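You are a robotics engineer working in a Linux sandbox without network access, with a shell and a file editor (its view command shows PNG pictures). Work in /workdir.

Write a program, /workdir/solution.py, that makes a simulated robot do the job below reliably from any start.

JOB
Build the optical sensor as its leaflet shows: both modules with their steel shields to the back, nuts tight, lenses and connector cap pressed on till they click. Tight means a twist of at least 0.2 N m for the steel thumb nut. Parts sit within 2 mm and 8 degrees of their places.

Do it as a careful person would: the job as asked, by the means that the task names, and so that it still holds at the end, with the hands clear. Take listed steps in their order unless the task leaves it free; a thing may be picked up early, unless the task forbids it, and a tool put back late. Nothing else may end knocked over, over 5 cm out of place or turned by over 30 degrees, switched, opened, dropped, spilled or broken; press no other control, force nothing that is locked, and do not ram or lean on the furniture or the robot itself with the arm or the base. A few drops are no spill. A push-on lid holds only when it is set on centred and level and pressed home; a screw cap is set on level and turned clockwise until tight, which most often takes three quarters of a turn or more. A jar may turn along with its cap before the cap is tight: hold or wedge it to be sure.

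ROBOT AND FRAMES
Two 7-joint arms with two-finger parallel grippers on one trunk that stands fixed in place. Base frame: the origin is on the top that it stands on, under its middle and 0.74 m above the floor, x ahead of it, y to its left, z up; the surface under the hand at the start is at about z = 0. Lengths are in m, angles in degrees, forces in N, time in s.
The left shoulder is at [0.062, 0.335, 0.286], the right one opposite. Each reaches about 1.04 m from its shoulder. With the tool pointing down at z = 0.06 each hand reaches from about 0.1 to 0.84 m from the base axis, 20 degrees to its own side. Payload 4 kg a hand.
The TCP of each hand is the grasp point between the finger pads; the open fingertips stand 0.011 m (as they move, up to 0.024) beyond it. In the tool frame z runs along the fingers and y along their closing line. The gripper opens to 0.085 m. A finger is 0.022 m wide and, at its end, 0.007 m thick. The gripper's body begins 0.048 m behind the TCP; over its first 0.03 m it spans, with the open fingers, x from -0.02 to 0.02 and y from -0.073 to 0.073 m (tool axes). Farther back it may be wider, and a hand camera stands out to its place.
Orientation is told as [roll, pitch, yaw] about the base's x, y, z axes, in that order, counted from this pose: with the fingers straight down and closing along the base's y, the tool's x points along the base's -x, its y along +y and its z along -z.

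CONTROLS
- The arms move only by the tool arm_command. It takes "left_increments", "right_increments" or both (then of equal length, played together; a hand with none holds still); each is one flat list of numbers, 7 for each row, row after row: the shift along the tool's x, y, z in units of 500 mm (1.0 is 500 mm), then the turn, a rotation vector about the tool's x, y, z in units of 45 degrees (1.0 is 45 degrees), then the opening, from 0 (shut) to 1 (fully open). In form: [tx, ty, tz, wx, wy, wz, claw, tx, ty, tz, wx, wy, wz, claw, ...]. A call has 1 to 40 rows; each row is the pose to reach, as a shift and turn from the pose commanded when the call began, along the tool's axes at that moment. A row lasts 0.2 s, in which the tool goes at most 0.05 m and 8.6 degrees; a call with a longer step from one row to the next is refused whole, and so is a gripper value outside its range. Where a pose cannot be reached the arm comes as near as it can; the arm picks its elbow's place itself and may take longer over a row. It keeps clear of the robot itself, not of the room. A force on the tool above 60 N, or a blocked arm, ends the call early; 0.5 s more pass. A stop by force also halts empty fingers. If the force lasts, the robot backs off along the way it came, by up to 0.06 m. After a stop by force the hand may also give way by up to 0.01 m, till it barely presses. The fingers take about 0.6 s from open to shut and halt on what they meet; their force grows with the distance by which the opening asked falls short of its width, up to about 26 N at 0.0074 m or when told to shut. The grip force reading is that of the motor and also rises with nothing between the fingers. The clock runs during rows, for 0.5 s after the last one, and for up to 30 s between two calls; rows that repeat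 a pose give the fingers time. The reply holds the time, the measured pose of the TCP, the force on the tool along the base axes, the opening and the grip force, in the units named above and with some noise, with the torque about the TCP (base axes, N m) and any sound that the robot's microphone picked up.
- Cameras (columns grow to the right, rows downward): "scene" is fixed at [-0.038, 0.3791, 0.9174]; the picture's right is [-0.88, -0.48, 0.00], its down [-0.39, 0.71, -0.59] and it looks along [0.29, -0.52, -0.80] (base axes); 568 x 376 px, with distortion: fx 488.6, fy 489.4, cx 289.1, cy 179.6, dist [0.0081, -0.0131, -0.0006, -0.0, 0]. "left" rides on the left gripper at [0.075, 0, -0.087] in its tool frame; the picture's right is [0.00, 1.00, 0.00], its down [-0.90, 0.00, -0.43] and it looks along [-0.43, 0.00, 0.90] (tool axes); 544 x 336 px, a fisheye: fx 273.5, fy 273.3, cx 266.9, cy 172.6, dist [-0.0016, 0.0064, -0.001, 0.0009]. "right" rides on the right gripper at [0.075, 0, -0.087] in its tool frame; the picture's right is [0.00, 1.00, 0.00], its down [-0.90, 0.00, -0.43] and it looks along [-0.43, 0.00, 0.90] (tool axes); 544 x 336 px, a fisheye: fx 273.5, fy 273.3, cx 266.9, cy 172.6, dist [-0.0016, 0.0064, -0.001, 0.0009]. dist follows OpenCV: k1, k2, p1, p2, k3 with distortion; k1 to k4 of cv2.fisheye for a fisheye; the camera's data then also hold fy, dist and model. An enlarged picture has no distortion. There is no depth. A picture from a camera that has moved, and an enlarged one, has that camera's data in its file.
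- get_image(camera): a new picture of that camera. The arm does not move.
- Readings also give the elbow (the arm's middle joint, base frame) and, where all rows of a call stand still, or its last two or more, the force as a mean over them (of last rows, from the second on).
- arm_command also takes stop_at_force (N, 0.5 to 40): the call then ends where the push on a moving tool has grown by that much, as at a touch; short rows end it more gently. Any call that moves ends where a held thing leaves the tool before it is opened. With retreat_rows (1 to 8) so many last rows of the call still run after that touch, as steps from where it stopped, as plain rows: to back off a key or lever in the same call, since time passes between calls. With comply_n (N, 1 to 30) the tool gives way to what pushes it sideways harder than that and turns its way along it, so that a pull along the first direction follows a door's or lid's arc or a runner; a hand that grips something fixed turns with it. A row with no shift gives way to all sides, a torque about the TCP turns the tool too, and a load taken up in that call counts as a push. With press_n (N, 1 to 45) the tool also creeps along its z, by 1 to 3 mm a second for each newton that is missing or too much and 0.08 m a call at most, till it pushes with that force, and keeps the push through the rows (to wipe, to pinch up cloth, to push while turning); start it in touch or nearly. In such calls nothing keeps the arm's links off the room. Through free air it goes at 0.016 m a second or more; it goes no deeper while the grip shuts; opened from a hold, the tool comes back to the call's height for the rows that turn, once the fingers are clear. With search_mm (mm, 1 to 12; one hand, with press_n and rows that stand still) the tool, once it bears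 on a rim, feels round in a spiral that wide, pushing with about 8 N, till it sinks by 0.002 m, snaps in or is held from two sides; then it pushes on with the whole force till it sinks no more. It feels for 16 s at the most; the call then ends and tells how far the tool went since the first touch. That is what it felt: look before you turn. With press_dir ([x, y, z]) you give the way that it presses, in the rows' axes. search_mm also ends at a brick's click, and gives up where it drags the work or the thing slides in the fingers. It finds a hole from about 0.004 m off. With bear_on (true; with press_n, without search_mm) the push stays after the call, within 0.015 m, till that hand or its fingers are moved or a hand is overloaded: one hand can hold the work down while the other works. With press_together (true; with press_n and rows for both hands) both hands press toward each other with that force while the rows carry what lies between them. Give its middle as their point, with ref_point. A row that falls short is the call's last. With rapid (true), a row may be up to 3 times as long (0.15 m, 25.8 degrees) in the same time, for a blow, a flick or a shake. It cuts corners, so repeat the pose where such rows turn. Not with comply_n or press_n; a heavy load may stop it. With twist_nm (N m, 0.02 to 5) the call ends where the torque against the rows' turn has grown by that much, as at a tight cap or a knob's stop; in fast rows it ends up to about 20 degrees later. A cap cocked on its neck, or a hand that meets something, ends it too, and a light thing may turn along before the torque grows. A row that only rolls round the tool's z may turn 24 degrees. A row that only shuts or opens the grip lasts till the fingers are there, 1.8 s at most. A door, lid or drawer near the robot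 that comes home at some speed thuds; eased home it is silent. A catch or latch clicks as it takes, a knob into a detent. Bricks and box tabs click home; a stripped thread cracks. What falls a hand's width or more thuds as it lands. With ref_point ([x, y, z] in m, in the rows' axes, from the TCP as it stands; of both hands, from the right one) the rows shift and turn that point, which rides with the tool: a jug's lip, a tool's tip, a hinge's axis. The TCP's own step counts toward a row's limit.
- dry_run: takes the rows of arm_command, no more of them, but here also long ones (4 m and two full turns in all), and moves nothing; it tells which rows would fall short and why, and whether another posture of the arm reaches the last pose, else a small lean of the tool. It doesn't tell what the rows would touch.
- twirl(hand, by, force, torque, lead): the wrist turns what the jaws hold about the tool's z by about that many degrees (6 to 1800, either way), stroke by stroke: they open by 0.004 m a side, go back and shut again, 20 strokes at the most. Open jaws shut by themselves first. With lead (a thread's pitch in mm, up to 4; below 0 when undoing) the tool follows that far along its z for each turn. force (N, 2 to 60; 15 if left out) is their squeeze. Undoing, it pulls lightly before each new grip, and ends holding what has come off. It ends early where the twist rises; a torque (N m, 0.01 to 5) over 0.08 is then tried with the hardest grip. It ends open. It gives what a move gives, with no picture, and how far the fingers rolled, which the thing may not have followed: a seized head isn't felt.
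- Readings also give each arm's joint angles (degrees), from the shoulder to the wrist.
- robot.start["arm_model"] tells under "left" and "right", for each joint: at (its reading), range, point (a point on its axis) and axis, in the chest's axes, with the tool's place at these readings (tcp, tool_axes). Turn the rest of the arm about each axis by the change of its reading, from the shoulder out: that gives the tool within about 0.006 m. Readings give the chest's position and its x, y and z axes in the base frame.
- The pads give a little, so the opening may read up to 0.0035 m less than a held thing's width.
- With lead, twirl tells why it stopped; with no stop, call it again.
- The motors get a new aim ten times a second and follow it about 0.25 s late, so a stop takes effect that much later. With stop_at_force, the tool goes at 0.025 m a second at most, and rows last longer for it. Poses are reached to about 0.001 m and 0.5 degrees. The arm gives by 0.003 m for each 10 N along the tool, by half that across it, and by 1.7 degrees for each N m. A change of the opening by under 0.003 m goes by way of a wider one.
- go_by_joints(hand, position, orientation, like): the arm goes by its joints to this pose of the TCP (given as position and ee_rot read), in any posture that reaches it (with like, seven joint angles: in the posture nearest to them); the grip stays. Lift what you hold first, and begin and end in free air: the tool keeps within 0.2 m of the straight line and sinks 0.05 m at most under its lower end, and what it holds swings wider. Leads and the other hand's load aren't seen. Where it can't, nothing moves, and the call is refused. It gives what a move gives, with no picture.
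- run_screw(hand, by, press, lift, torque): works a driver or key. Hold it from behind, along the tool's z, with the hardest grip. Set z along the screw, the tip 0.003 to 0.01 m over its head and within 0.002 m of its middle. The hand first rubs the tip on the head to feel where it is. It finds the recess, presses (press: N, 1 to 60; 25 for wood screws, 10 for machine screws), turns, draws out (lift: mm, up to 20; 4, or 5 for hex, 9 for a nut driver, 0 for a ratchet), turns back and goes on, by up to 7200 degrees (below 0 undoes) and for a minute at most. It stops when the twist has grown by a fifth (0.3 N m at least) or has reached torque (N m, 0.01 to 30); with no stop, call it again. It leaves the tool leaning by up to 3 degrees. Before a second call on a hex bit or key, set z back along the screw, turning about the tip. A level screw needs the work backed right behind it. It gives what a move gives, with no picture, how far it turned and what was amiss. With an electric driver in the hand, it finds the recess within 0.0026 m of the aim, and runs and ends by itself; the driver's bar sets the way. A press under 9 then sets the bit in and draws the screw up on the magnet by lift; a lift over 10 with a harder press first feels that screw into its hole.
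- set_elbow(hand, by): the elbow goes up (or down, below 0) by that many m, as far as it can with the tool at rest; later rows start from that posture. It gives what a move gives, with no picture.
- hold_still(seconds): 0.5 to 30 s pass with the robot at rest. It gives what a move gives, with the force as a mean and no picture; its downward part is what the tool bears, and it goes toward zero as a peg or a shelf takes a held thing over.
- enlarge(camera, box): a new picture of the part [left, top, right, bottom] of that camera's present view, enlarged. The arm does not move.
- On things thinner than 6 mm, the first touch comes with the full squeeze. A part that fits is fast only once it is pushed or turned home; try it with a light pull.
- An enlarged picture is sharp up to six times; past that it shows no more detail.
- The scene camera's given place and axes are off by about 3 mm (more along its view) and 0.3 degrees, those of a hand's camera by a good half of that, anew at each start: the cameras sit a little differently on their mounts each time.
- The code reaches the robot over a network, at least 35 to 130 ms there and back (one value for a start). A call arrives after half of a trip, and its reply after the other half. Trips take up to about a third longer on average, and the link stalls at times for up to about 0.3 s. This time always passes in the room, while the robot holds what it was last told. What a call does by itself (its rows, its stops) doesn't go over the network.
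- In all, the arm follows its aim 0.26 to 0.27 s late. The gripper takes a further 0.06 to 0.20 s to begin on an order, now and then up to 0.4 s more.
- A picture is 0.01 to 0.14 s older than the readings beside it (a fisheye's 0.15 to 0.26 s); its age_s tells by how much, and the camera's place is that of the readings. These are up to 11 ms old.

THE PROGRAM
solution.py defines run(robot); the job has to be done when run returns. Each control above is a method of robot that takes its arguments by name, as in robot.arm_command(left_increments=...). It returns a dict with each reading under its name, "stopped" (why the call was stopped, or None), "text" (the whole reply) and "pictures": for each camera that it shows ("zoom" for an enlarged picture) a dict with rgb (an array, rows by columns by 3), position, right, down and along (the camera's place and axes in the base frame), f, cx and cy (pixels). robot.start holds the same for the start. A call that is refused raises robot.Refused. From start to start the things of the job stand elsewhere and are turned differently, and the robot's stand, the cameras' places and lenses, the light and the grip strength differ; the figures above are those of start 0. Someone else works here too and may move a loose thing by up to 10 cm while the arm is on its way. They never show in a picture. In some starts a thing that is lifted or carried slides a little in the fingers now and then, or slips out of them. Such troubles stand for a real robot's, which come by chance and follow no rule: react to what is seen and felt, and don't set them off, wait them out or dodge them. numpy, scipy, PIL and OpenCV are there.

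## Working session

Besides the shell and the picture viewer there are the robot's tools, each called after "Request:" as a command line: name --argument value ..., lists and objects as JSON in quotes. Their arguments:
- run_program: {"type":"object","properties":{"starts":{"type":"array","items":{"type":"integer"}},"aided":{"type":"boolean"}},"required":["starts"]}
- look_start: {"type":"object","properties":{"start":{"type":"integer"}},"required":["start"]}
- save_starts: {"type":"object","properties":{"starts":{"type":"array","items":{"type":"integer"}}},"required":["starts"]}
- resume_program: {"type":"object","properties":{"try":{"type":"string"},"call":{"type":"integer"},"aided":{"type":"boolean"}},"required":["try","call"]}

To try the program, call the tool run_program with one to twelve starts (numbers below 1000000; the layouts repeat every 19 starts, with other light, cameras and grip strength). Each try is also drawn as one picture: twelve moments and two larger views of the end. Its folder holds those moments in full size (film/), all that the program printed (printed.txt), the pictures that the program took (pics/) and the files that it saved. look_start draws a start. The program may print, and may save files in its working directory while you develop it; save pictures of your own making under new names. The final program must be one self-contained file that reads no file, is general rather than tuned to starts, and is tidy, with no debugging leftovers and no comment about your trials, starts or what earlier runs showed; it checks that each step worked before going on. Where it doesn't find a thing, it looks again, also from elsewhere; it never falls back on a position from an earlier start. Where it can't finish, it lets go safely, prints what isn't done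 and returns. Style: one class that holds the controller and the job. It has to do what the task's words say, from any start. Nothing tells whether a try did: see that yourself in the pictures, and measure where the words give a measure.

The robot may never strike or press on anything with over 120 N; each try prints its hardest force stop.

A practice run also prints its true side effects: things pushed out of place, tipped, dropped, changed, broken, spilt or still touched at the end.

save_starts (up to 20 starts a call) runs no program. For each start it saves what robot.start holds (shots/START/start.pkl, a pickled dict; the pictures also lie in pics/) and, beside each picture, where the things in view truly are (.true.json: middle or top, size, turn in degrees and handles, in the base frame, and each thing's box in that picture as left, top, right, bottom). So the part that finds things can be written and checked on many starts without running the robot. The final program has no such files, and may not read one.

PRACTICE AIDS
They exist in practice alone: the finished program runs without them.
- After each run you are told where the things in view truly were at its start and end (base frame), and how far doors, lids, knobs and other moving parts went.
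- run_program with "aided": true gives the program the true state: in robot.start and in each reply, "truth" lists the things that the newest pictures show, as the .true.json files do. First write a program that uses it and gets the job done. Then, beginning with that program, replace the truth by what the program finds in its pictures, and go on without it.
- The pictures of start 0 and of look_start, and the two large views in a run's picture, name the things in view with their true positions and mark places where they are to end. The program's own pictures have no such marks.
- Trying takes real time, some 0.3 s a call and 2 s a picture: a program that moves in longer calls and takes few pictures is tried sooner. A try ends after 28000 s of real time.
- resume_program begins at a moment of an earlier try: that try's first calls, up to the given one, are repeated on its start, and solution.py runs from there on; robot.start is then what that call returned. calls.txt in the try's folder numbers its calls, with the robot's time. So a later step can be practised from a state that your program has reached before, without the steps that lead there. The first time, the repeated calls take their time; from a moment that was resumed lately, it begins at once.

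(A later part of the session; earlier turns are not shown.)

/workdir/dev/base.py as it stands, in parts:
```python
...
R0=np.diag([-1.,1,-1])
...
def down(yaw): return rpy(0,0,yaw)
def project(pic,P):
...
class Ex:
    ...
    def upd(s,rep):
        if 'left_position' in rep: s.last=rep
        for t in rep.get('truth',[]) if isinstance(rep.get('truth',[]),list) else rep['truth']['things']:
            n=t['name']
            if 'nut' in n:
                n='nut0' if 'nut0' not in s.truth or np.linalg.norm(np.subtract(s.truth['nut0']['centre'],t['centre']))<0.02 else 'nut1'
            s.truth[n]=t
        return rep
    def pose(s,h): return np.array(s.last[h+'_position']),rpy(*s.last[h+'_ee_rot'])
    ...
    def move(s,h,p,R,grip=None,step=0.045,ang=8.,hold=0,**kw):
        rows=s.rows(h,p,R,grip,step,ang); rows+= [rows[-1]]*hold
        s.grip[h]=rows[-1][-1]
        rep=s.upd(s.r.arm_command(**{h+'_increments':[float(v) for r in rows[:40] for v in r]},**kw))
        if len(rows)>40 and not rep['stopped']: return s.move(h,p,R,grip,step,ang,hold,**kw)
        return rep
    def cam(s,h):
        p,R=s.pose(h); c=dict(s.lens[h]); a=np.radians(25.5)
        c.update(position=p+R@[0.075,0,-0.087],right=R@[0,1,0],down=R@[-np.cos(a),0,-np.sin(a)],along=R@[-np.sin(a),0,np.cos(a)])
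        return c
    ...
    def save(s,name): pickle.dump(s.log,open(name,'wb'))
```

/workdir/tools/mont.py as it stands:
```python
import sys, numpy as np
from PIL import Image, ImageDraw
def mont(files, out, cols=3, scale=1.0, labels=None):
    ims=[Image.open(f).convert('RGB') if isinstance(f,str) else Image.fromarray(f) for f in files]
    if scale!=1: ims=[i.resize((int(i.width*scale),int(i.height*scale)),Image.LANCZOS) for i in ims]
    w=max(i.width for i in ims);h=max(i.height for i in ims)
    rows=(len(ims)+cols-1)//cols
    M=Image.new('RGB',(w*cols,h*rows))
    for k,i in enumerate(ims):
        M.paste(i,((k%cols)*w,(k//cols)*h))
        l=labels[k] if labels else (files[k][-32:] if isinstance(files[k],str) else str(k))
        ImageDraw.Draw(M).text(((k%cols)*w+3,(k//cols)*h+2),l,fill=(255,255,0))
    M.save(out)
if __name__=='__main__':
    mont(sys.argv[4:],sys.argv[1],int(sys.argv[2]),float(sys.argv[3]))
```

```bash
cd /workdir; head -16 runs/005_start17/printed.txt | cut -c1-1500; ls runs/005_start17/pics
```

```text
left [0.35, 0.4, 0.02] 8 0.15 {'stopped': None, 'text': 'every row is in reach', 'every row is in reach': '', 'truth': [{'name': 'sensor base', 'centre': [0.183, 0.019, 0.028], 'size': [0.167, 0.056, 0.056], 'yaw': 24.0, 'tilt': 0, 'foot_top_z': [0.0, 0.056]}, {'name': 'orange gasket', 'centre': [0.34, 0.056, 0.013], 'size': [0.128, 0.056, 0.005], 'yaw': -67.0, 'tilt': 0, 'foot_top_z': [0.01, 0.015]}, {'name': 'circuit board', 'centre': [-0.005, 0.147, 0.006], 'size': [0.072, 0.04, 0.012], 'yaw': 29.0, 'tilt': 0, 'foot_top_z': [0.0, 0.012]}, {'name': 'light baffle', 'centre': [0.125, 0.183, 0.009], 'size': [0.008, 0.033, 0.017], 'yaw': 113.0, 'tilt': 0, 'foot_top_z': [0.0, 0.017]}, {'name': 'sensor hood', 'centre': [0.305, -0.216, 0.015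], 'size': [0.128, 0.056, 0.03], 'yaw': -74.0, 'tilt': 0, 'foot_top_z': [0.0, 0.03]}, {'name': 'red emitter module', 'centre': [0.124, 0.109, 0.005], 'size': [0.015, 0.026, 0.009], 'yaw': 88.0, 'tilt': 0, 'foot_top_z': [0.0, 0.009]}, {'name': 'yellow receiver module', 'centre': [0.259, 0.185, 0.005], 'size': [0.015, 0.026, 0.009], 'yaw': -154.0, 'tilt': 0, 'foot_top_z': [0.0, 0.009]}, {'name': 'red lens barrel', 'centre': [0.237, -0.085, 0.009], 'size': [0.024, 0.024, 0.018], 'yaw': 154.0, 'tilt': 0, 'foot_top_z': [0.0, 0.018]}, {'name': 'steel thumb nut', 'centre': [0.307, -0.107, 0.008], 'size': [0.025, 0.024, 0.015], 'yaw': 63.0, 'tilt': 0, 'foot_top_z': [0.0, 0.015]}, {'name': 'yellow lens barrel', 'centre': [-0.007, -0.27, 0.009], 'size': 
left [0.0, 0.0, 0.2] 13 0.32 {'stopped': None, 'text': "left hand would fall short: row 11, 12, 13 (row 11: the arm would meet the robot's body; short by 0.041 m and 0.0 degrees; no clear posture reaches the last pose from here; it does with the tool turned by [-30.0, 0.0, 0.0] degrees about the base axes)", 'left hand would fall short': "row 11, 12, 13 (row 11: the arm would meet the robot's body; short by 0.041 m and 0.0 degrees; no clear posture reaches the last pose from here; it does with the tool turned by [-30.0, 0.0, 0.0] degrees about the base axes)", 'truth': [{'name': 'sensor base', 'centre': [0.183, 0.019, 0.028], 'size': [0.167, 0.056, 0.056], 'yaw': 24.0, 'tilt': 0, 'foot_top_z': [0.0, 0.056]}, {'name': 'orange gasket', 'centre': [0.34, 0.056, 0.013], 'size': [0.128, 0.056, 0.005], 'yaw': -67.0, 'tilt': 0, 'foot_top_z': [0.01, 0.015]}, {'name': 'circuit board', 'centre': [-0.005, 0.147, 0.006], 'size': [0.072, 0.04, 0.012], 'yaw': 29.0, 'tilt': 0, 'foot_top_z': [0.0, 0.012]}, {'name': 'light baffle', 'centre': [0.125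, 0.183, 0.009], 'size': [0.008, 0.033, 0.017], 'yaw': 113.0, 'tilt': 0, 'foot_top_z': [0.0, 0.017]}, {'name': 'sensor hood', 'centre': [0.305, -0.216, 0.015], 'size': [0.128, 0.056, 0.03], 'yaw': -74.0, 'tilt': 0, 'foot_top_z': [0.0, 0.03]}, {'name': 'red emitter module', 'centre': [0.124, 0.109, 0.005], 'size': [0.015, 0.026, 0.009], 'yaw': 88.0, 'tilt': 0, 'foot_top_z': [0.0, 0.009]}, {'name': 'yellow receiver module', 'centre': [0.259, 0.185, 0.0
left [0.1, 0.0, 0.02] 13 0.35 {'stopped': None, 'text': "left hand would fall short: row 13 (row 13: the arm would meet the robot's body; short by 0.033 m and 5.0 degrees; no clear posture reaches the last pose from here)", 'left hand would fall short': "row 13 (row 13: the arm would meet the robot's body; short by 0.033 m and 5.0 degrees; no clear posture reaches the last pose from here)", 'truth': [{'name': 'sensor base', 'centre': [0.183, 0.019, 0.028], 'size': [0.167, 0.056, 0.056], 'yaw': 24.0, 'tilt': 0, 'foot_top_z': [0.0, 0.056]}, {'name': 'orange gasket', 'centre': [0.34, 0.056, 0.013], 'size': [0.128, 0.056, 0.005], 'yaw': -67.0, 'tilt': 0, 'foot_top_z': [0.01, 0.015]}, {'name': 'circuit board', 'centre': [-0.005, 0.147, 0.006], 'size': [0.072, 0.04, 0.012], 'yaw': 29.0, 'tilt': 0, 'foot_top_z': [0.0, 0.012]}, {'name': 'light baffle', 'centre': [0.125, 0.183, 0.009], 'size': [0.008, 0.033, 0.017], 'yaw': 113.0, 'tilt': 0, 'foot_top_z': [0.0, 0.017]}, {'name': 'sensor hood', 'centre': [0.305, -0.216, 0.015], 'size': [0.128, 0.056, 0.03], 'yaw': -74.0, 'tilt': 0, 'foot_top_z': [0.0, 0.03]}, {'name': 'red emitter module', 'centre': [0.124, 0.109, 0.005], 'size': [0.015, 0.026, 0.009], 'yaw': 88.0, 'tilt': 0, 'foot_top_z': [0.0, 0.009]}, {'name': 'yellow receiver module', 'centre': [0.259, 0.185, 0.005], 'size': [0.015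, 0.026, 0.009], 'yaw': -154.0, 'tilt': 0, 'foot_top_z': [0.0, 0.009]}, {'name': 'red lens barrel', 'centre': [0.237, -0.085, 0.009], 'size': [0.024, 0.02
left [0.35, -0.35, 0.3] 17 0.35 {'stopped': None, 'text': 'left hand would fall short: row 10, 11, 12, 13, 14, 15, 16, 17 (row 10: joint 6, 7 at its end (1 is at the shoulder); short by 0.02 m and 0.0 degrees; no clear posture reaches the last pose from here; it does with the tool turned by [-30.0, 0.0, 0.0] degrees about the base axes)', 'left hand would fall short': 'row 10, 11, 12, 13, 14, 15, 16, 17 (row 10: joint 6, 7 at its end (1 is at the shoulder); short by 0.02 m and 0.0 degrees; no clear posture reaches the last pose from here; it does with the tool turned by [-30.0, 0.0, 0.0] degrees about the base axes)', 'truth': [{'name': 'sensor base', 'centre': [0.183, 0.019, 0.028], 'size': [0.167, 0.056, 0.056], 'yaw': 24.0, 'tilt': 0, 'foot_top_z': [0.0, 0.056]}, {'name': 'orange gasket', 'centre': [0.34, 0.056, 0.013], 'size': [0.128, 0.056, 0.005], 'yaw': -67.0, 'tilt': 0, 'foot_top_z': [0.01, 0.015]}, {'name': 'circuit board', 'centre': [-0.005, 0.147, 0.006], 'size': [0.072, 0.04, 0.012], 'yaw': 29.0, 'tilt': 0, 'foot_top_z': [0.0, 0.012]}, {'name': 'light baffle', 'centre': [0.125, 0.183, 0.009], 'size': [0.008, 0.033, 0.017], 'yaw': 113.0, 'tilt': 0, 'foot_top_z': [0.0, 0.017]}, {'name': 'sensor hood', 'centre': [0.305, -0.216, 0.015], 'size': [0.128, 0.056, 0.03], 'yaw': -74.0, 'tilt': 0, 'foot_top_z': [0.0, 0.03]}, {'name': 'red emitter module', 'centre': [0.124, 0.109, 0.005], 'size': [0.015, 0.026, 0.009], 'yaw': 88.0, 'tilt': 0, 'foot_top_z': [0.0, 0.009]}, {'na
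left [0.15, 0.3, 0.02] 9 0.27 {'stopped': None, 'text': 'left hand would fall short: row 6, 7, 8, 9 (row 6: joint 4 at its end (1 is at the shoulder); short by 0.033 m and 0.0 degrees; no clear posture reaches the last pose from here; it does with the tool turned by [0.0, 30.0, 0.0] degrees about the base axes)', 'left hand would fall short': 'row 6, 7, 8, 9 (row 6: joint 4 at its end (1 is at the shoulder); short by 0.033 m and 0.0 degrees; no clear posture reaches the last pose from here; it does with the tool turned by [0.0, 30.0, 0.0] degrees about the base axes)', 'truth': [{'name': 'sensor base', 'centre': [0.183, 0.019, 0.028], 'size': [0.167, 0.056, 0.056], 'yaw': 24.0, 'tilt': 0, 'foot_top_z': [0.0, 0.056]}, {'name': 'orange gasket', 'centre': [0.34, 0.056, 0.013], 'size': [0.128, 0.056, 0.005], 'yaw': -67.0, 'tilt': 0, 'foot_top_z': [0.01, 0.015]}, {'name': 'circuit board', 'centre': [-0.005, 0.147, 0.006], 'size': [0.072, 0.04, 0.012], 'yaw': 29.0, 'tilt': 0, 'foot_top_z': [0.0, 0.012]}, {'name': 'light baffle', 'centre': [0.125, 0.183, 0.009], 'size': [0.008, 0.033, 0.017], 'yaw': 113.0, 'tilt': 0, 'foot_top_z': [0.0, 0.017]}, {'name': 'sensor hood', 'centre': [0.305, -0.216, 0.015], 'size': [0.128, 0.056, 0.03], 'yaw': -74.0, 'tilt': 0, 'foot_top_z': [0.0, 0.03]}, {'name': 'red emitter module', 'centre': [0.124, 0.109, 0.005], 'size': [0.015, 0.026, 0.009], 'yaw': 88.0, 'tilt': 0, 'foot_top_z': [0.0, 0.009]}, {'name': 'yellow receiver module', 'centre': [0.259, 0
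left [-0.01, 0.15, 0.02] 13 0.32 {'stopped': None, 'text': "left hand would fall short: row 5, 6, 7, 8, 9, 10, 11, 12, 13 (row 5: the arm would meet the robot's body; short by 0.009 m and 0.0 degrees; no clear posture reaches the last pose from here; it does with the tool turned by [11.0, 11.0, 0.0] degrees about the base axes)", 'left hand would fall short': "row 5, 6, 7, 8, 9, 10, 11, 12, 13 (row 5: the arm would meet the robot's body; short by 0.009 m and 0.0 degrees; no clear posture reaches the last pose from here; it does with the tool turned by [11.0, 11.0, 0.0] degrees about the base axes)", 'truth': [{'name': 'sensor base', 'centre': [0.183, 0.019, 0.028], 'size': [0.167, 0.056, 0.056], 'yaw': 24.0, 'tilt': 0, 'foot_top_z': [0.0, 0.056]}, {'name': 'orange gasket', 'centre': [0.34, 0.056, 0.013], 'size': [0.128, 0.056, 0.005], 'yaw': -67.0, 'tilt': 0, 'foot_top_z': [0.01, 0.015]}, {'name': 'circuit board', 'centre': [-0.005, 0.147, 0.006], 'size': [0.072, 0.04, 0.012], 'yaw': 29.0, 'tilt': 0, 'foot_top_z': [0.0, 0.012]}, {'name': 'light baffle', 'centre': [0.125, 0.183, 0.009], 'size': [0.008, 0.033, 0.017], 'yaw': 113.0, 'tilt': 0, 'foot_top_z': [0.0, 0.017]}, {'name': 'sensor hood', 'centre': [0.305, -0.216, 0.015], 'size': [0.128, 0.056, 0.03], 'yaw': -74.0, 'tilt': 0, 'foot_top_z': [0.0, 0.03]}, {'name': 'red emitter module', 'centre': [0.124, 0.109, 0.005], 'size': [0.015, 0.026, 0.009], 'yaw': 88.0, 'tilt': 0, 'foot_top_z': [0.0, 0.009]}, {'name': 'yellow receiv
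left [-0.01, -0.27, 0.02] 19 0.41 {'stopped': None, 'text': "left hand would fall short: row 15, 17, 18, 19 (row 15: the arm would meet the robot's body; short by 0.032 m and 3.0 degrees; no clear posture reaches the last pose from here; it does with the tool turned by [-11.0, -11.0, 0.0] degrees about the base axes)", 'left hand would fall short': "row 15, 17, 18, 19 (row 15: the arm would meet the robot's body; short by 0.032 m and 3.0 degrees; no clear posture reaches the last pose from here; it does with the tool turned by [-11.0, -11.0, 0.0] degrees about the base axes)", 'truth': [{'name': 'sensor base', 'centre': [0.183, 0.019, 0.028], 'size': [0.167, 0.056, 0.056], 'yaw': 24.0, 'tilt': 0, 'foot_top_z': [0.0, 0.056]}, {'name': 'orange gasket', 'centre': [0.34, 0.056, 0.013], 'size': [0.128, 0.056, 0.005], 'yaw': -67.0, 'tilt': 0, 'foot_top_z': [0.01, 0.015]}, {'name': 'circuit board', 'centre': [-0.005, 0.147, 0.006], 'size': [0.072, 0.04, 0.012], 'yaw': 29.0, 'tilt': 0, 'foot_top_z': [0.0, 0.012]}, {'name': 'light baffle', 'centre': [0.125, 0.183, 0.009], 'size': [0.008, 0.033, 0.017], 'yaw': 113.0, 'tilt': 0, 'foot_top_z': [0.0, 0.017]}, {'name': 'sensor hood', 'centre': [0.305, -0.216, 0.015], 'size': [0.128, 0.056, 0.03], 'yaw': -74.0, 'tilt': 0, 'foot_top_z': [0.0, 0.03]}, {'name': 'red emitter module', 'centre': [0.124, 0.109, 0.005], 'size': [0.015, 0.026, 0.009], 'yaw': 88.0, 'tilt': 0, 'foot_top_z': [0.0, 0.009]}, {'name': 'yellow receiver module', 'centre': [
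right [-0.01, 0.15, 0.02] 16 0.41 {'stopped': None, 'text': "right hand would fall short: row 14, 15, 16 (row 14: the arm would meet the robot's body; short by 0.006 m and 1.0 degrees; another posture of the arm reaches the last pose)", 'right hand would fall short': "row 14, 15, 16 (row 14: the arm would meet the robot's body; short by 0.006 m and 1.0 degrees; another posture of the arm reaches the last pose)", 'truth': [{'name': 'sensor base', 'centre': [0.183, 0.019, 0.028], 'size': [0.167, 0.056, 0.056], 'yaw': 24.0, 'tilt': 0, 'foot_top_z': [0.0, 0.056]}, {'name': 'orange gasket', 'centre': [0.34, 0.056, 0.013], 'size': [0.128, 0.056, 0.005], 'yaw': -67.0, 'tilt': 0, 'foot_top_z': [0.01, 0.015]}, {'name': 'circuit board', 'centre': [-0.005, 0.147, 0.006], 'size': [0.072, 0.04, 0.012], 'yaw': 29.0, 'tilt': 0, 'foot_top_z': [0.0, 0.012]}, {'name': 'light baffle', 'centre': [0.125, 0.183, 0.009], 'size': [0.008, 0.033, 0.017], 'yaw': 113.0, 'tilt': 0, 'foot_top_z': [0.0, 0.017]}, {'name': 'sensor hood', 'centre': [0.305, -0.216, 0.015], 'size': [0.128, 0.056, 0.03], 'yaw': -74.0, 'tilt': 0, 'foot_top_z': [0.0, 0.03]}, {'name': 'red emitter module', 'centre': [0.124, 0.109, 0.005], 'size': [0.015, 0.026, 0.009], 'yaw': 88.0, 'tilt': 0, 'foot_top_z': [0.0, 0.009]}, {'name': 'yellow receiver module', 'centre': [0.259, 0.185, 0.005], 'size': [0.015, 0.026, 0.009], 'yaw': -154.0, 'tilt': 0, 'foot_top_z': [0.0, 0.009]}, {'name': 'red lens barrel', 'centre': [0.237, -0.085, 0.009]
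right [0.35, -0.35, 0.35] 22 0.27 {'stopped': None, 'text': 'right hand would fall short: row 10, 11, 12, 13, 14, 15, 16, 17, 18, 19, 20, 21, 22 (row 10: joint 6, 7 at its end (1 is at the shoulder); short by 0.002 m and 9.0 degrees; another posture of the arm reaches the last pose)', 'right hand would fall short': 'row 10, 11, 12, 13, 14, 15, 16, 17, 18, 19, 20, 21, 22 (row 10: joint 6, 7 at its end (1 is at the shoulder); short by 0.002 m and 9.0 degrees; another posture of the arm reaches the last pose)', 'truth': [{'name': 'sensor base', 'centre': [0.183, 0.019, 0.028], 'size': [0.167, 0.056, 0.056], 'yaw': 24.0, 'tilt': 0, 'foot_top_z': [0.0, 0.056]}, {'name': 'orange gasket', 'centre': [0.34, 0.056, 0.013], 'size': [0.128, 0.056, 0.005], 'yaw': -67.0, 'tilt': 0, 'foot_top_z': [0.01, 0.015]}, {'name': 'circuit board', 'centre': [-0.005, 0.147, 0.006], 'size': [0.072, 0.04, 0.012], 'yaw': 29.0, 'tilt': 0, 'foot_top_z': [0.0, 0.012]}, {'name': 'light baffle', 'centre': [0.125, 0.183, 0.009], 'size': [0.008, 0.033, 0.017], 'yaw': 113.0, 'tilt': 0, 'foot_top_z': [0.0, 0.017]}, {'name': 'sensor hood', 'centre': [0.305, -0.216, 0.015], 'size': [0.128, 0.056, 0.03], 'yaw': -74.0, 'tilt': 0, 'foot_top_z': [0.0, 0.03]}, {'name': 'red emitter module', 'centre': [0.124, 0.109, 0.005], 'size': [0.015, 0.026, 0.009], 'yaw': 88.0, 'tilt': 0, 'foot_top_z': [0.0, 0.009]}, {'name': 'yellow receiver module', 'centre': [0.259, 0.185, 0.005], 'size': [0.015, 0.026, 0.009], 'yaw': -154.0, 't
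right [0.35, -0.35, 0.35] 22 0.16 {'stopped': None, 'text': 'every row is in reach', 'every row is in reach': '', 'truth': [{'name': 'sensor base', 'centre': [0.183, 0.019, 0.028], 'size': [0.167, 0.056, 0.056], 'yaw': 24.0, 'tilt': 0, 'foot_top_z': [0.0, 0.056]}, {'name': 'orange gasket', 'centre': [0.34, 0.056, 0.013], 'size': [0.128, 0.056, 0.005], 'yaw': -67.0, 'tilt': 0, 'foot_top_z': [0.01, 0.015]}, {'name': 'circuit board', 'centre': [-0.005, 0.147, 0.006], 'size': [0.072, 0.04, 0.012], 'yaw': 29.0, 'tilt': 0, 'foot_top_z': [0.0, 0.012]}, {'name': 'light baffle', 'centre': [0.125, 0.183, 0.009], 'size': [0.008, 0.033, 0.017], 'yaw': 113.0, 'tilt': 0, 'foot_top_z': [0.0, 0.017]}, {'name': 'sensor hood', 'centre': [0.305, -0.216, 0.015], 'size': [0.128, 0.056, 0.03], 'yaw': -74.0, 'tilt': 0, 'foot_top_z': [0.0, 0.03]}, {'name': 'red emitter module', 'centre': [0.124, 0.109, 0.005], 'size': [0.015, 0.026, 0.009], 'yaw': 88.0, 'tilt': 0, 'foot_top_z': [0.0, 0.009]}, {'name': 'yellow receiver module', 'centre': [0.259, 0.185, 0.005], 'size': [0.015, 0.026, 0.009], 'yaw': -154.0, 'tilt': 0, 'foot_top_z': [0.0, 0.009]}, {'name': 'red lens barrel', 'centre': [0.237, -0.085, 0.009], 'size': [0.024, 0.024, 0.018], 'yaw': 154.0, 'tilt': 0, 'foot_top_z': [0.0, 0.018]}, {'name': 'steel thumb nut', 'centre': [0.307, -0.107, 0.008], 'size': [0.025, 0.024, 0.015], 'yaw': 63.0, 'tilt': 0, 'foot_top_z': [0.0, 0.015]}, {'name': 'yellow lens barrel', 'centre': [-0.007, -0.27, 0.009], 'siz
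right [0.35, -0.35, -0.05] 9 0.15 {'stopped': None, 'text': 'every row is in reach', 'every row is in reach': '', 'truth': [{'name': 'sensor base', 'centre': [0.183, 0.019, 0.028], 'size': [0.167, 0.056, 0.056], 'yaw': 24.0, 'tilt': 0, 'foot_top_z': [0.0, 0.056]}, {'name': 'orange gasket', 'centre': [0.34, 0.056, 0.013], 'size': [0.128, 0.056, 0.005], 'yaw': -67.0, 'tilt': 0, 'foot_top_z': [0.01, 0.015]}, {'name': 'circuit board', 'centre': [-0.005, 0.147, 0.006], 'size': [0.072, 0.04, 0.012], 'yaw': 29.0, 'tilt': 0, 'foot_top_z': [0.0, 0.012]}, {'name': 'light baffle', 'centre': [0.125, 0.183, 0.009], 'size': [0.008, 0.033, 0.017], 'yaw': 113.0, 'tilt': 0, 'foot_top_z': [0.0, 0.017]}, {'name': 'sensor hood', 'centre': [0.305, -0.216, 0.015], 'size': [0.128, 0.056, 0.03], 'yaw': -74.0, 'tilt': 0, 'foot_top_z': [0.0, 0.03]}, {'name': 'red emitter module', 'centre': [0.124, 0.109, 0.005], 'size': [0.015, 0.026, 0.009], 'yaw': 88.0, 'tilt': 0, 'foot_top_z': [0.0, 0.009]}, {'name': 'yellow receiver module', 'centre': [0.259, 0.185, 0.005], 'size': [0.015, 0.026, 0.009], 'yaw': -154.0, 'tilt': 0, 'foot_top_z': [0.0, 0.009]}, {'name': 'red lens barrel', 'centre': [0.237, -0.085, 0.009], 'size': [0.024, 0.024, 0.018], 'yaw': 154.0, 'tilt': 0, 'foot_top_z': [0.0, 0.018]}, {'name': 'steel thumb nut', 'centre': [0.307, -0.107, 0.008], 'size': [0.025, 0.024, 0.015], 'yaw': 63.0, 'tilt': 0, 'foot_top_z': [0.0, 0.015]}, {'name': 'yellow lens barrel', 'centre': [-0.007, -0.27, 0.009], 'siz
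1.7689988613128662 t: 10.4
left_position: [0.2996, -0.0003, 0.0996]
left_ee_rot: [-0.1, 0.3, -119.9]
left_contact_force: [0.4, 0.0, -0.7]
left_torque: [0.01, 0.03, 0.0]
000_left.json
000_left.png
000_right.json
000_right.png
000_scene.json
000_scene.png
004_zoom.json
004_zoom.png
005_zoom.json
005_zoom.png
```

View /workdir/runs/005_start17/film.png

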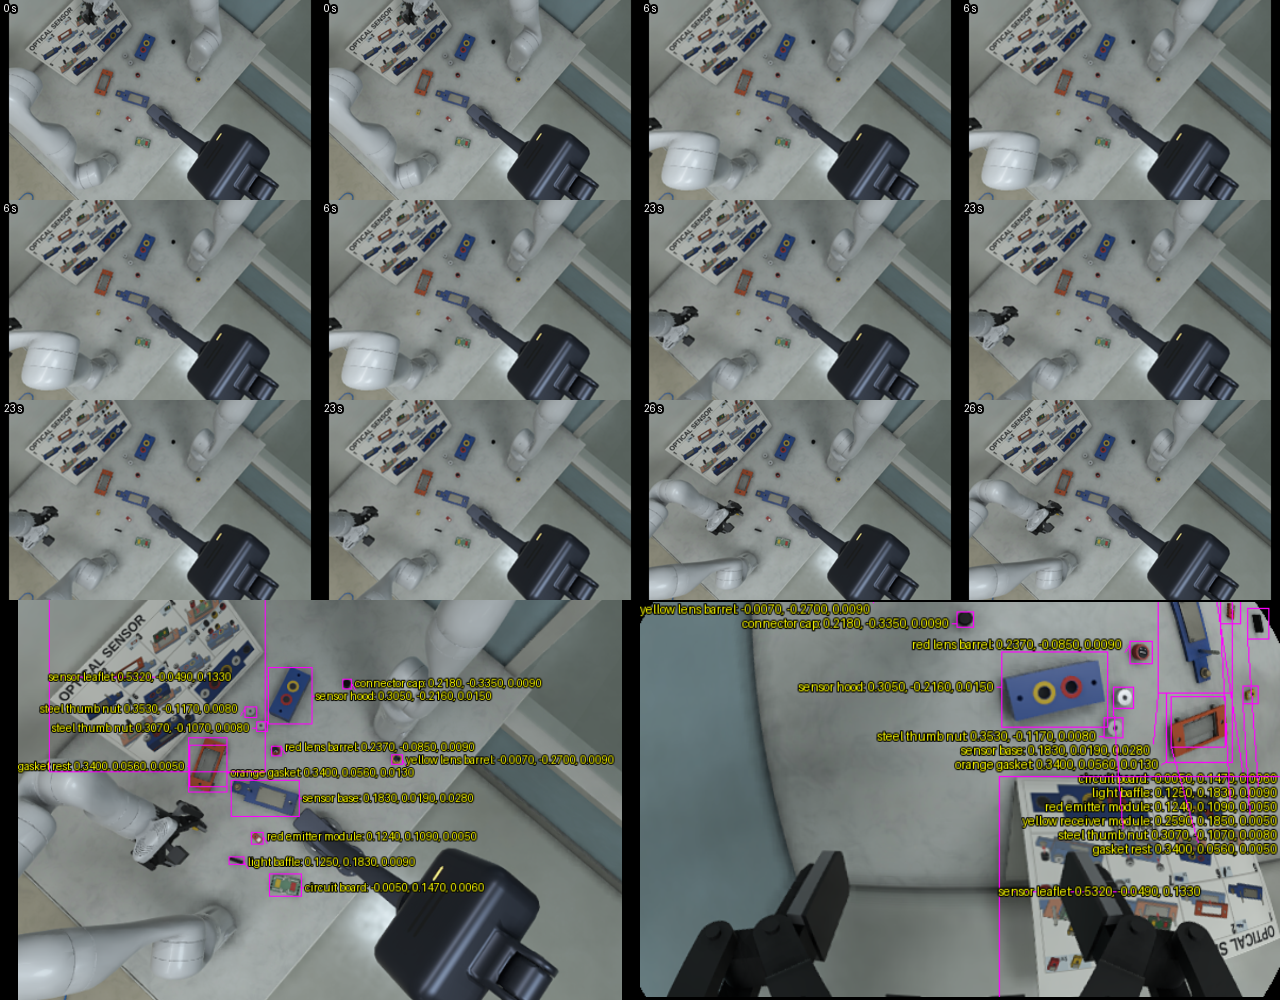

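```bash
cd /workdir; cat >> dev/base.py <<'E'
def Rz(a): return Rot.from_euler('z',a,degrees=True).as_matrix()
def Ry(a): return Rot.from_euler('y',a,degrees=True).as_matrix()
def ik(h,p,R):
    sg=1 if h=='left' else -1
    w=np.asarray(p)-0.3095*R[:,2]-[0.06,0.33*sg,0.286]
    az=np.degrees(np.arctan2(w[1],w[0])); r=np.hypot(w[0],w[1]); d=np.linalg.norm(w)
    L1,L2=0.4208,0.3143
    if not 0.25<d<0.725: return None
    q4=180-np.degrees(np.arccos((L1*L1+L2*L2-d*d)/(2*L1*L2)))
    q2=90-np.degrees(np.arctan2(w[2],r))-np.degrees(np.arccos((L1*L1+d*d-L2*L2)/(2*L1*d)))
    a5,q6,a7=Rot.from_matrix((Rz(az)@Ry(q2+q4)).T@R@Rz(180)).as_euler('ZYZ',degrees=True)
    if abs(a5)>90: a5=(a5+360)%360-180; a7=(a7+360)%360-180; q6=-q6
    return [float(v) for v in (-sg*az,q2,0,q4,sg*a5,q6,sg*a7)]
def eul(R): return [float(v) for v in Rot.from_matrix(R@R0).as_euler('xyz',degrees=True)]
def jgo(e,h,p,R):
    return e.upd(e.r.go_by_joints(hand=h,position=[float(v) for v in p],orientation=eul(R),like=ik(h,p,R)))
def turnto(e,h,p,yaw,tilt=0):
    """cartesian move that winds the yaw so the last joint stays in range"""
    sg=1 if h=='left' else -1
    p0,Ra=e.pose(h); y0=np.degrees(np.arctan2(-Ra[0,1],Ra[1,1]))
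    t0=Rot.from_matrix(down(y0).T@Ra).as_rotvec(degrees=True)[1]
    def un(p,y):
        az=np.degrees(np.arctan2(p[1]-0.33*sg,p[0]-0.06)); return az+(y-az)%360
    a,b=un(p0,y0),un(p,yaw); n=int(abs(a-b)//120)+1
    for k in range(1,n+1):
        rep=e.move(h,p0+(np.asarray(p)-p0)*k/n,down(a+(b-a)*k/n)@Ry(t0+(tilt-t0)*k/n))
    return rep
def park(e,h):
    sg=1 if h=='left' else -1
    p,R=e.pose(h); e.move(h,[p[0]-0.03,p[1],0.36],R)
    jgo(e,h,[0.36,0.42*sg,0.36],down(90*sg+15*sg))
def square(s,h,P,rad,tag=''):
    c=s.cam(h); uv=project(c,P)[0]
    hh=max(rad/np.linalg.norm(P-c['position'])*c['f'],45)
    rep=s.r.enlarge(camera=h,box=[int(uv[0]-hh),int(uv[1]-hh),int(uv[0]+hh),int(uv[1]+hh)]); s.upd(rep)
    z=rep['pictures']['zoom']; s.log.append(dict(tag=tag,hand=h,pic=z,pose=s.pose(h),joints=s.last[h+'_joint angles'],truth=rep.get('truth'),width=s.last[h+'_gripper_width']))
    return rep
E
cat > dev/e3.py <<'E'
def run(robot):
    e=Ex(robot); park(e,'left'); park(e,'right')
    e.upd(robot.get_image(camera='scene'))
    def views(h,n,yaws,dist,rad,tilt=0,off=(0,0,0)):
        T=e.truth[n]; c=np.array(T['centre'])+Rz(T['yaw'])@off
        for y in yaws:
            R=down(y)@Ry(tilt)
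            a=np.radians(25.5); along=R@[-np.sin(a-0.1),0,np.cos(a-0.1)]
            p=c-along*dist-R@[0.075,0,-0.087]
            q=ik(h,p,R)
            if q is None or abs(q[6])>168: print('skip',n,y,q); continue
            p0,Ra=e.pose(h)
            if p0[2]<0.11: e.move(h,[p0[0],p0[1],0.11],Ra)
            turnto(e,h,[p[0],p[1],max(p[2],0.11)],y,tilt); rep=e.move(h,p,R,hold=1)
            print(n,y,np.round(p-rep[h+'_position'],4),rep[h+'_joint angles'],rep['stopped'])
            try: square(e,h,c,rad,n)
            except robot.Refused as x: print(x)
    jgo(e,'left',[0.3,0.0,0.36],down(0))
    views('left','sensor base',[-40,20,80,140,200,260],0.21,0.1)
    views('left','sensor base',[-20,90,180],0.17,0.04,off=(0.05,0,0))
    views('left','sensor base',[0,180],0.17,0.04,off=(-0.05,0,0))
    views('left','sensor base',[-4,176],0.22,0.1,tilt=-25)
    views('left','red emitter module',[-30,60,150,240],0.135,0.02)
    views('left','light baffle',[-20,70,160,250],0.135,0.025)
    views('left','red lens barrel',[0,120,240],0.135,0.02)
    views('left','connector cap',[0,120,240],0.135,0.02)
    views('left','sensor hood',[-10,50,110,260],0.2,0.075)
    e.move('left',[0.3,0.0,0.2],down(0)); park(e,'left')
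    jgo(e,'right',[0.3,0.0,0.36],down(0))
    views('right','circuit board',[10,-60,-130,-200,-270],0.14,0.045)
    views('right','orange gasket',[10,-80,-170,-260],0.19,0.075)
    n=min(['nut0','nut1'],key=lambda k:e.truth[k]['centre'][0])
    views('right',n,[0,-120,-240],0.135,0.02)
    e.save('e3.pkl')
E
cat dev/base.py dev/e3.py > solution.py
```

```text
(no output)
```

Request:
run_program --starts '[9]' --aided true

```text
start 9: the program ran to its end; ended at 319 s after 190 calls; force stops 0; side effects: none; picture: runs/006_start9/film.png
truly, at the start (base frame, m): sensor base middle [0.251, -0.194, 0.028], turned -94.0 degrees; orange gasket middle [0.299, 0.202, 0.013], turned -82.0 degrees; circuit board middle [0.413, 0.175, 0.006], turned 70.0 degrees; light baffle middle [0.324, -0.155, 0.009], turned 133.0 degrees; sensor hood middle [0.468, -0.035, 0.015], turned -95.0 degrees; red emitter module middle [0.227, -0.043, 0.005], turned 120.0 degrees; yellow receiver module middle [0.193, 0.309, 0.005], turned 108.0 degrees; red lens barrel middle [0.354, -0.099, 0.009], turned 148.0 degrees; steel thumb nut middle [0.471, 0.077, 0.008], turned -160.0 degrees; yellow lens barrel middle [0.427, -0.272, 0.009], turned -149.0 degrees; steel thumb nut middle [0.358, 0.026, 0.008], turned 136.0 degrees; connector cap middle [0.391, -0.145, 0.009], turned -175.0 degrees; sensor leaflet middle [0.632, 0.051, 0.133], turned -90.0 degrees; gasket rest middle [0.299, 0.202, 0.005], turned -82.0 degrees
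truly, at the end (base frame, m): sensor base middle [0.251, -0.194, 0.028], turned -94.0 degrees; orange gasket middle [0.299, 0.202, 0.013], turned -82.0 degrees; circuit board middle [0.413, 0.175, 0.006], turned 70.0 degrees; light baffle middle [0.324, -0.155, 0.009], turned 133.0 degrees; sensor hood middle [0.468, -0.035, 0.015], turned -95.0 degrees; red emitter module middle [0.227, -0.043, 0.005], turned 120.0 degrees; yellow receiver module middle [0.193, 0.309, 0.005], turned 108.0 degrees; red lens barrel middle [0.354, -0.099, 0.009], turned 148.0 degrees; steel thumb nut middle [0.471, 0.077, 0.008], turned -160.0 degrees; yellow lens barrel middle [0.427, -0.272, 0.009], turned -149.0 degrees; steel thumb nut middle [0.358, 0.026, 0.008], turned 136.0 degrees; connector cap middle [0.391, -0.145, 0.009], turned -175.0 degrees; gasket rest middle [0.299, 0.202, 0.005], turned -82.0 degrees; sensor leaflet middle [0.632, 0.051, 0.133], turned -90.0 degrees
3.3, -5.9] None
red emitter module 240 [ 0.0005 -0.      0.0006] [103.6, 48.4, 54.2, 111.2, -53.0, 49.7, -80.3] None
light baffle -20 [-0.0005  0.0013 -0.0018] [54.8, 51.4, -8.5, 76.3, 8.1, 53.0, 134.6] None
light baffle 70 [ 0.0013 -0.0006  0.0007] [67.2, 46.9, 13.8, 87.6, -13.7, 47.4, 61.8] None
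light baffle 160 [-0.0002 -0.0018  0.0015] [83.8, 50.1, 35.6, 89.0, -34.4, 52.1, -16.1] None
light baffle 250 [-0.0014 -0.0003  0.0008] [90.1, 60.6, 55.0, 79.3, -51.6, 66.5, -98.6] None
red lens barrel 0 [-0.0002 -0.0008 -0.0003] [51.5, 47.0, -2.2, 86.0, 2.3, 47.2, 125.3] None
red lens barrel 120 [ 0.0006 -0.0017 -0.0003] [71.8, 44.2, 26.3, 97.5, -26.0, 44.4, 26.9] None
red lens barrel 240 [-0.0028 -0.      0.0009] [87.2, 57.3, 54.5, 87.6, -50.5, 62.4, -80.2] None
connector cap 0 [ 0.0005 -0.0006  0.0004] [52.2, 53.3, -1.2, 71.6, 1.2, 55.1, 126.3] None
connector cap 120 [-0.0019  0.0017 -0.0003] [69.9, 50.6, 27.6, 83.0, -26.7, 53.2, 25.4] None
connector cap 240 [ 0.0003 -0.0004 -0.0003] [82.2, 62.1, 53.9, 73.4, -50.1, 69.0, -86.3] None
sensor hood -10 [-0.0005 -0.0009 -0.0004] [40.0, 43.2, -2.4, 78.9, 2.3, 58.0, 146.8] None
sensor hood 50 [ 0.      0.0009 -0.0007] [48.0, 42.4, 12.5, 81.0, -10.0, 57.6, 96.8] None
sensor hood 110 [-0.0003  0.      0.    ] [56.8, 43.4, 27.4, 82.7, -21.7, 59.2, 45.5] None
sensor hood 260 [-0.0004 -0.0001  0.0002] [72.9, 55.4, 62.4, 80.8, -49.5, 73.6, -87.1] None
circuit board 10 [ 0.001   0.0008 -0.0007] [52.5, 58.1, -1.5, 59.8, 1.3, 62.1, 136.0] None
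circuit board -60 [ 0.0007 -0.0007  0.0013] [59.4, 54.6, 13.9, 69.3, -13.5, 57.6, 76.2] None
circuit board -130 [-0.0003  0.0001 -0.0018] [69.8, 54.5, 29.3, 73.8, -27.9, 58.8, 13.7] None
circuit board -200 [ 0.0001 -0.0013  0.0004] [77.8, 60.7, 45.2, 68.6, -42.5, 66.7, -51.8] None
circuit board -270 [ 0.0018 -0.0012  0.0007] [77.8, 67.4, 56.4, 59.9, -52.5, 75.6, -119.6] None
orange gasket 10 [ 0.0011  0.0009 -0.0003] [65.1, 48.1, 0.5, 70.8, -0.3, 61.1, 125.2] None
orange gasket -80 [0.0002 0.     0.0004] [76.7, 47.5, 22.5, 75.1, -19.0, 61.2, 48.5] None
orange gasket -170 [-0.0009  0.0006  0.    ] [88.1, 52.1, 43.5, 74.9, -36.0, 67.0, -31.8] None
orange gasket -260 [ 0.     -0.0008 -0.0002] [93.3, 59.9, 61.6, 71.4, -51.7, 76.6, -114.4] None
nut1 0 [-0.0012  0.0013  0.0004] [46.9, 42.0, -0.6, 98.3, 1.1, 39.5, 131.8] None
nut1 -120 [-0.0015  0.0007  0.0002] [68.1, 40.2, 28.0, 108.5, -28.9, 38.4, 37.8] None
nut1 -240 [0.0013 0.0009 0.0012] [87.0, 53.5, 57.2, 101.3, -53.8, 57.4, -67.7] None
```

```bash
cd /workdir; cat > tools/show.py <<'E'
import sys,pickle
sys.path.insert(0,'/workdir/tools')
from mont import mont
L=pickle.load(open(sys.argv[1],'rb')); idx=eval(sys.argv[2]); 
mont([L[i]['pic']['rgb'] for i in idx],sys.argv[3],int(sys.argv[4]),float(sys.argv[5]),[f"{i} {L[i]['tag']}" for i in idx])
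E
python3 -c "
import pickle
print([(i,l['tag']) for i,l in enumerate(pickle.load(open('runs/006_start9/e3.pkl','rb')))])"; python3 tools/show.py runs/006_start9/e3.pkl "[0,2,4,6,7,8,9,11,12]" out/m1.png 3 1
```

```text
[(0, 'sensor base'), (1, 'sensor base'), (2, 'sensor base'), (3, 'sensor base'), (4, 'sensor base'), (5, 'sensor base'), (6, 'sensor base'), (7, 'sensor base'), (8, 'sensor base'), (9, 'sensor base'), (10, 'sensor base'), (11, 'sensor base'), (12, 'sensor base'), (13, 'red emitter module'), (14, 'red emitter module'), (15, 'red emitter module'), (16, 'red emitter module'), (17, 'light baffle'), (18, 'light baffle'), (19, 'light baffle'), (20, 'light baffle'), (21, 'red lens barrel'), (22, 'red lens barrel'), (23, 'red lens barrel'), (24, 'connector cap'), (25, 'connector cap'), (26, 'connector cap'), (27, 'sensor hood'), (28, 'sensor hood'), (29, 'sensor hood'), (30, 'sensor hood'), (31, 'circuit board'), (32, 'circuit board'), (33, 'circuit board'), (34, 'circuit board'), (35, 'circuit board'), (36, 'orange gasket'), (37, 'orange gasket'), (38, 'orange gasket'), (39, 'orange gasket'), (40, 'nut1'), (41, 'nut1'), (42, 'nut1')]
```

View /workdir/out/m1.png

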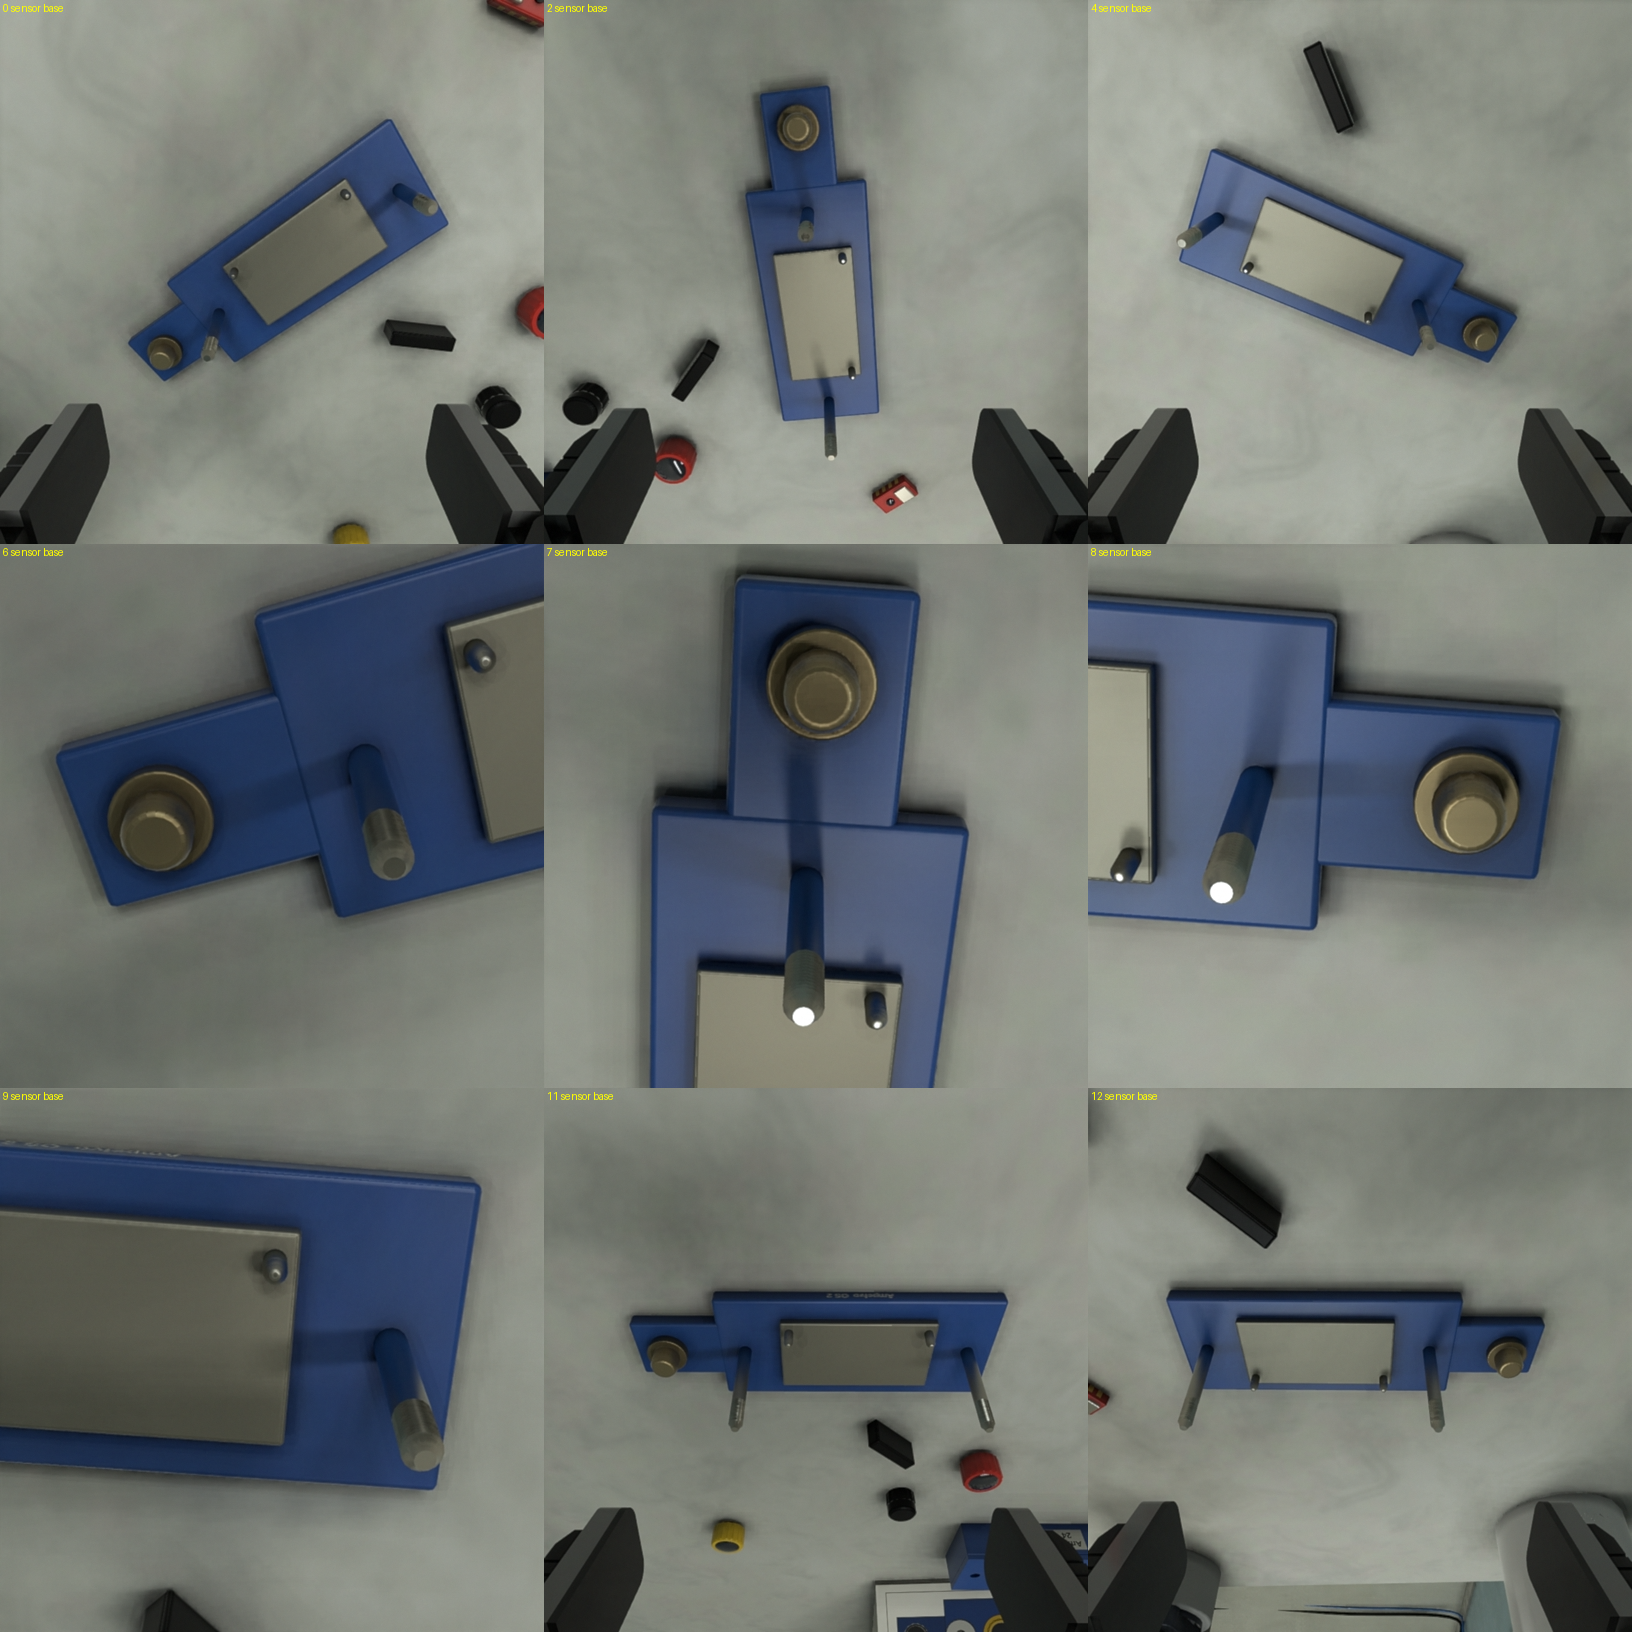

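```bash
cd /workdir; python3 tools/show.py runs/006_start9/e3.pkl "[31,32,34,13,14,17,27,36,40]" out/m1.png 3 1
```

```text
(no output)
```

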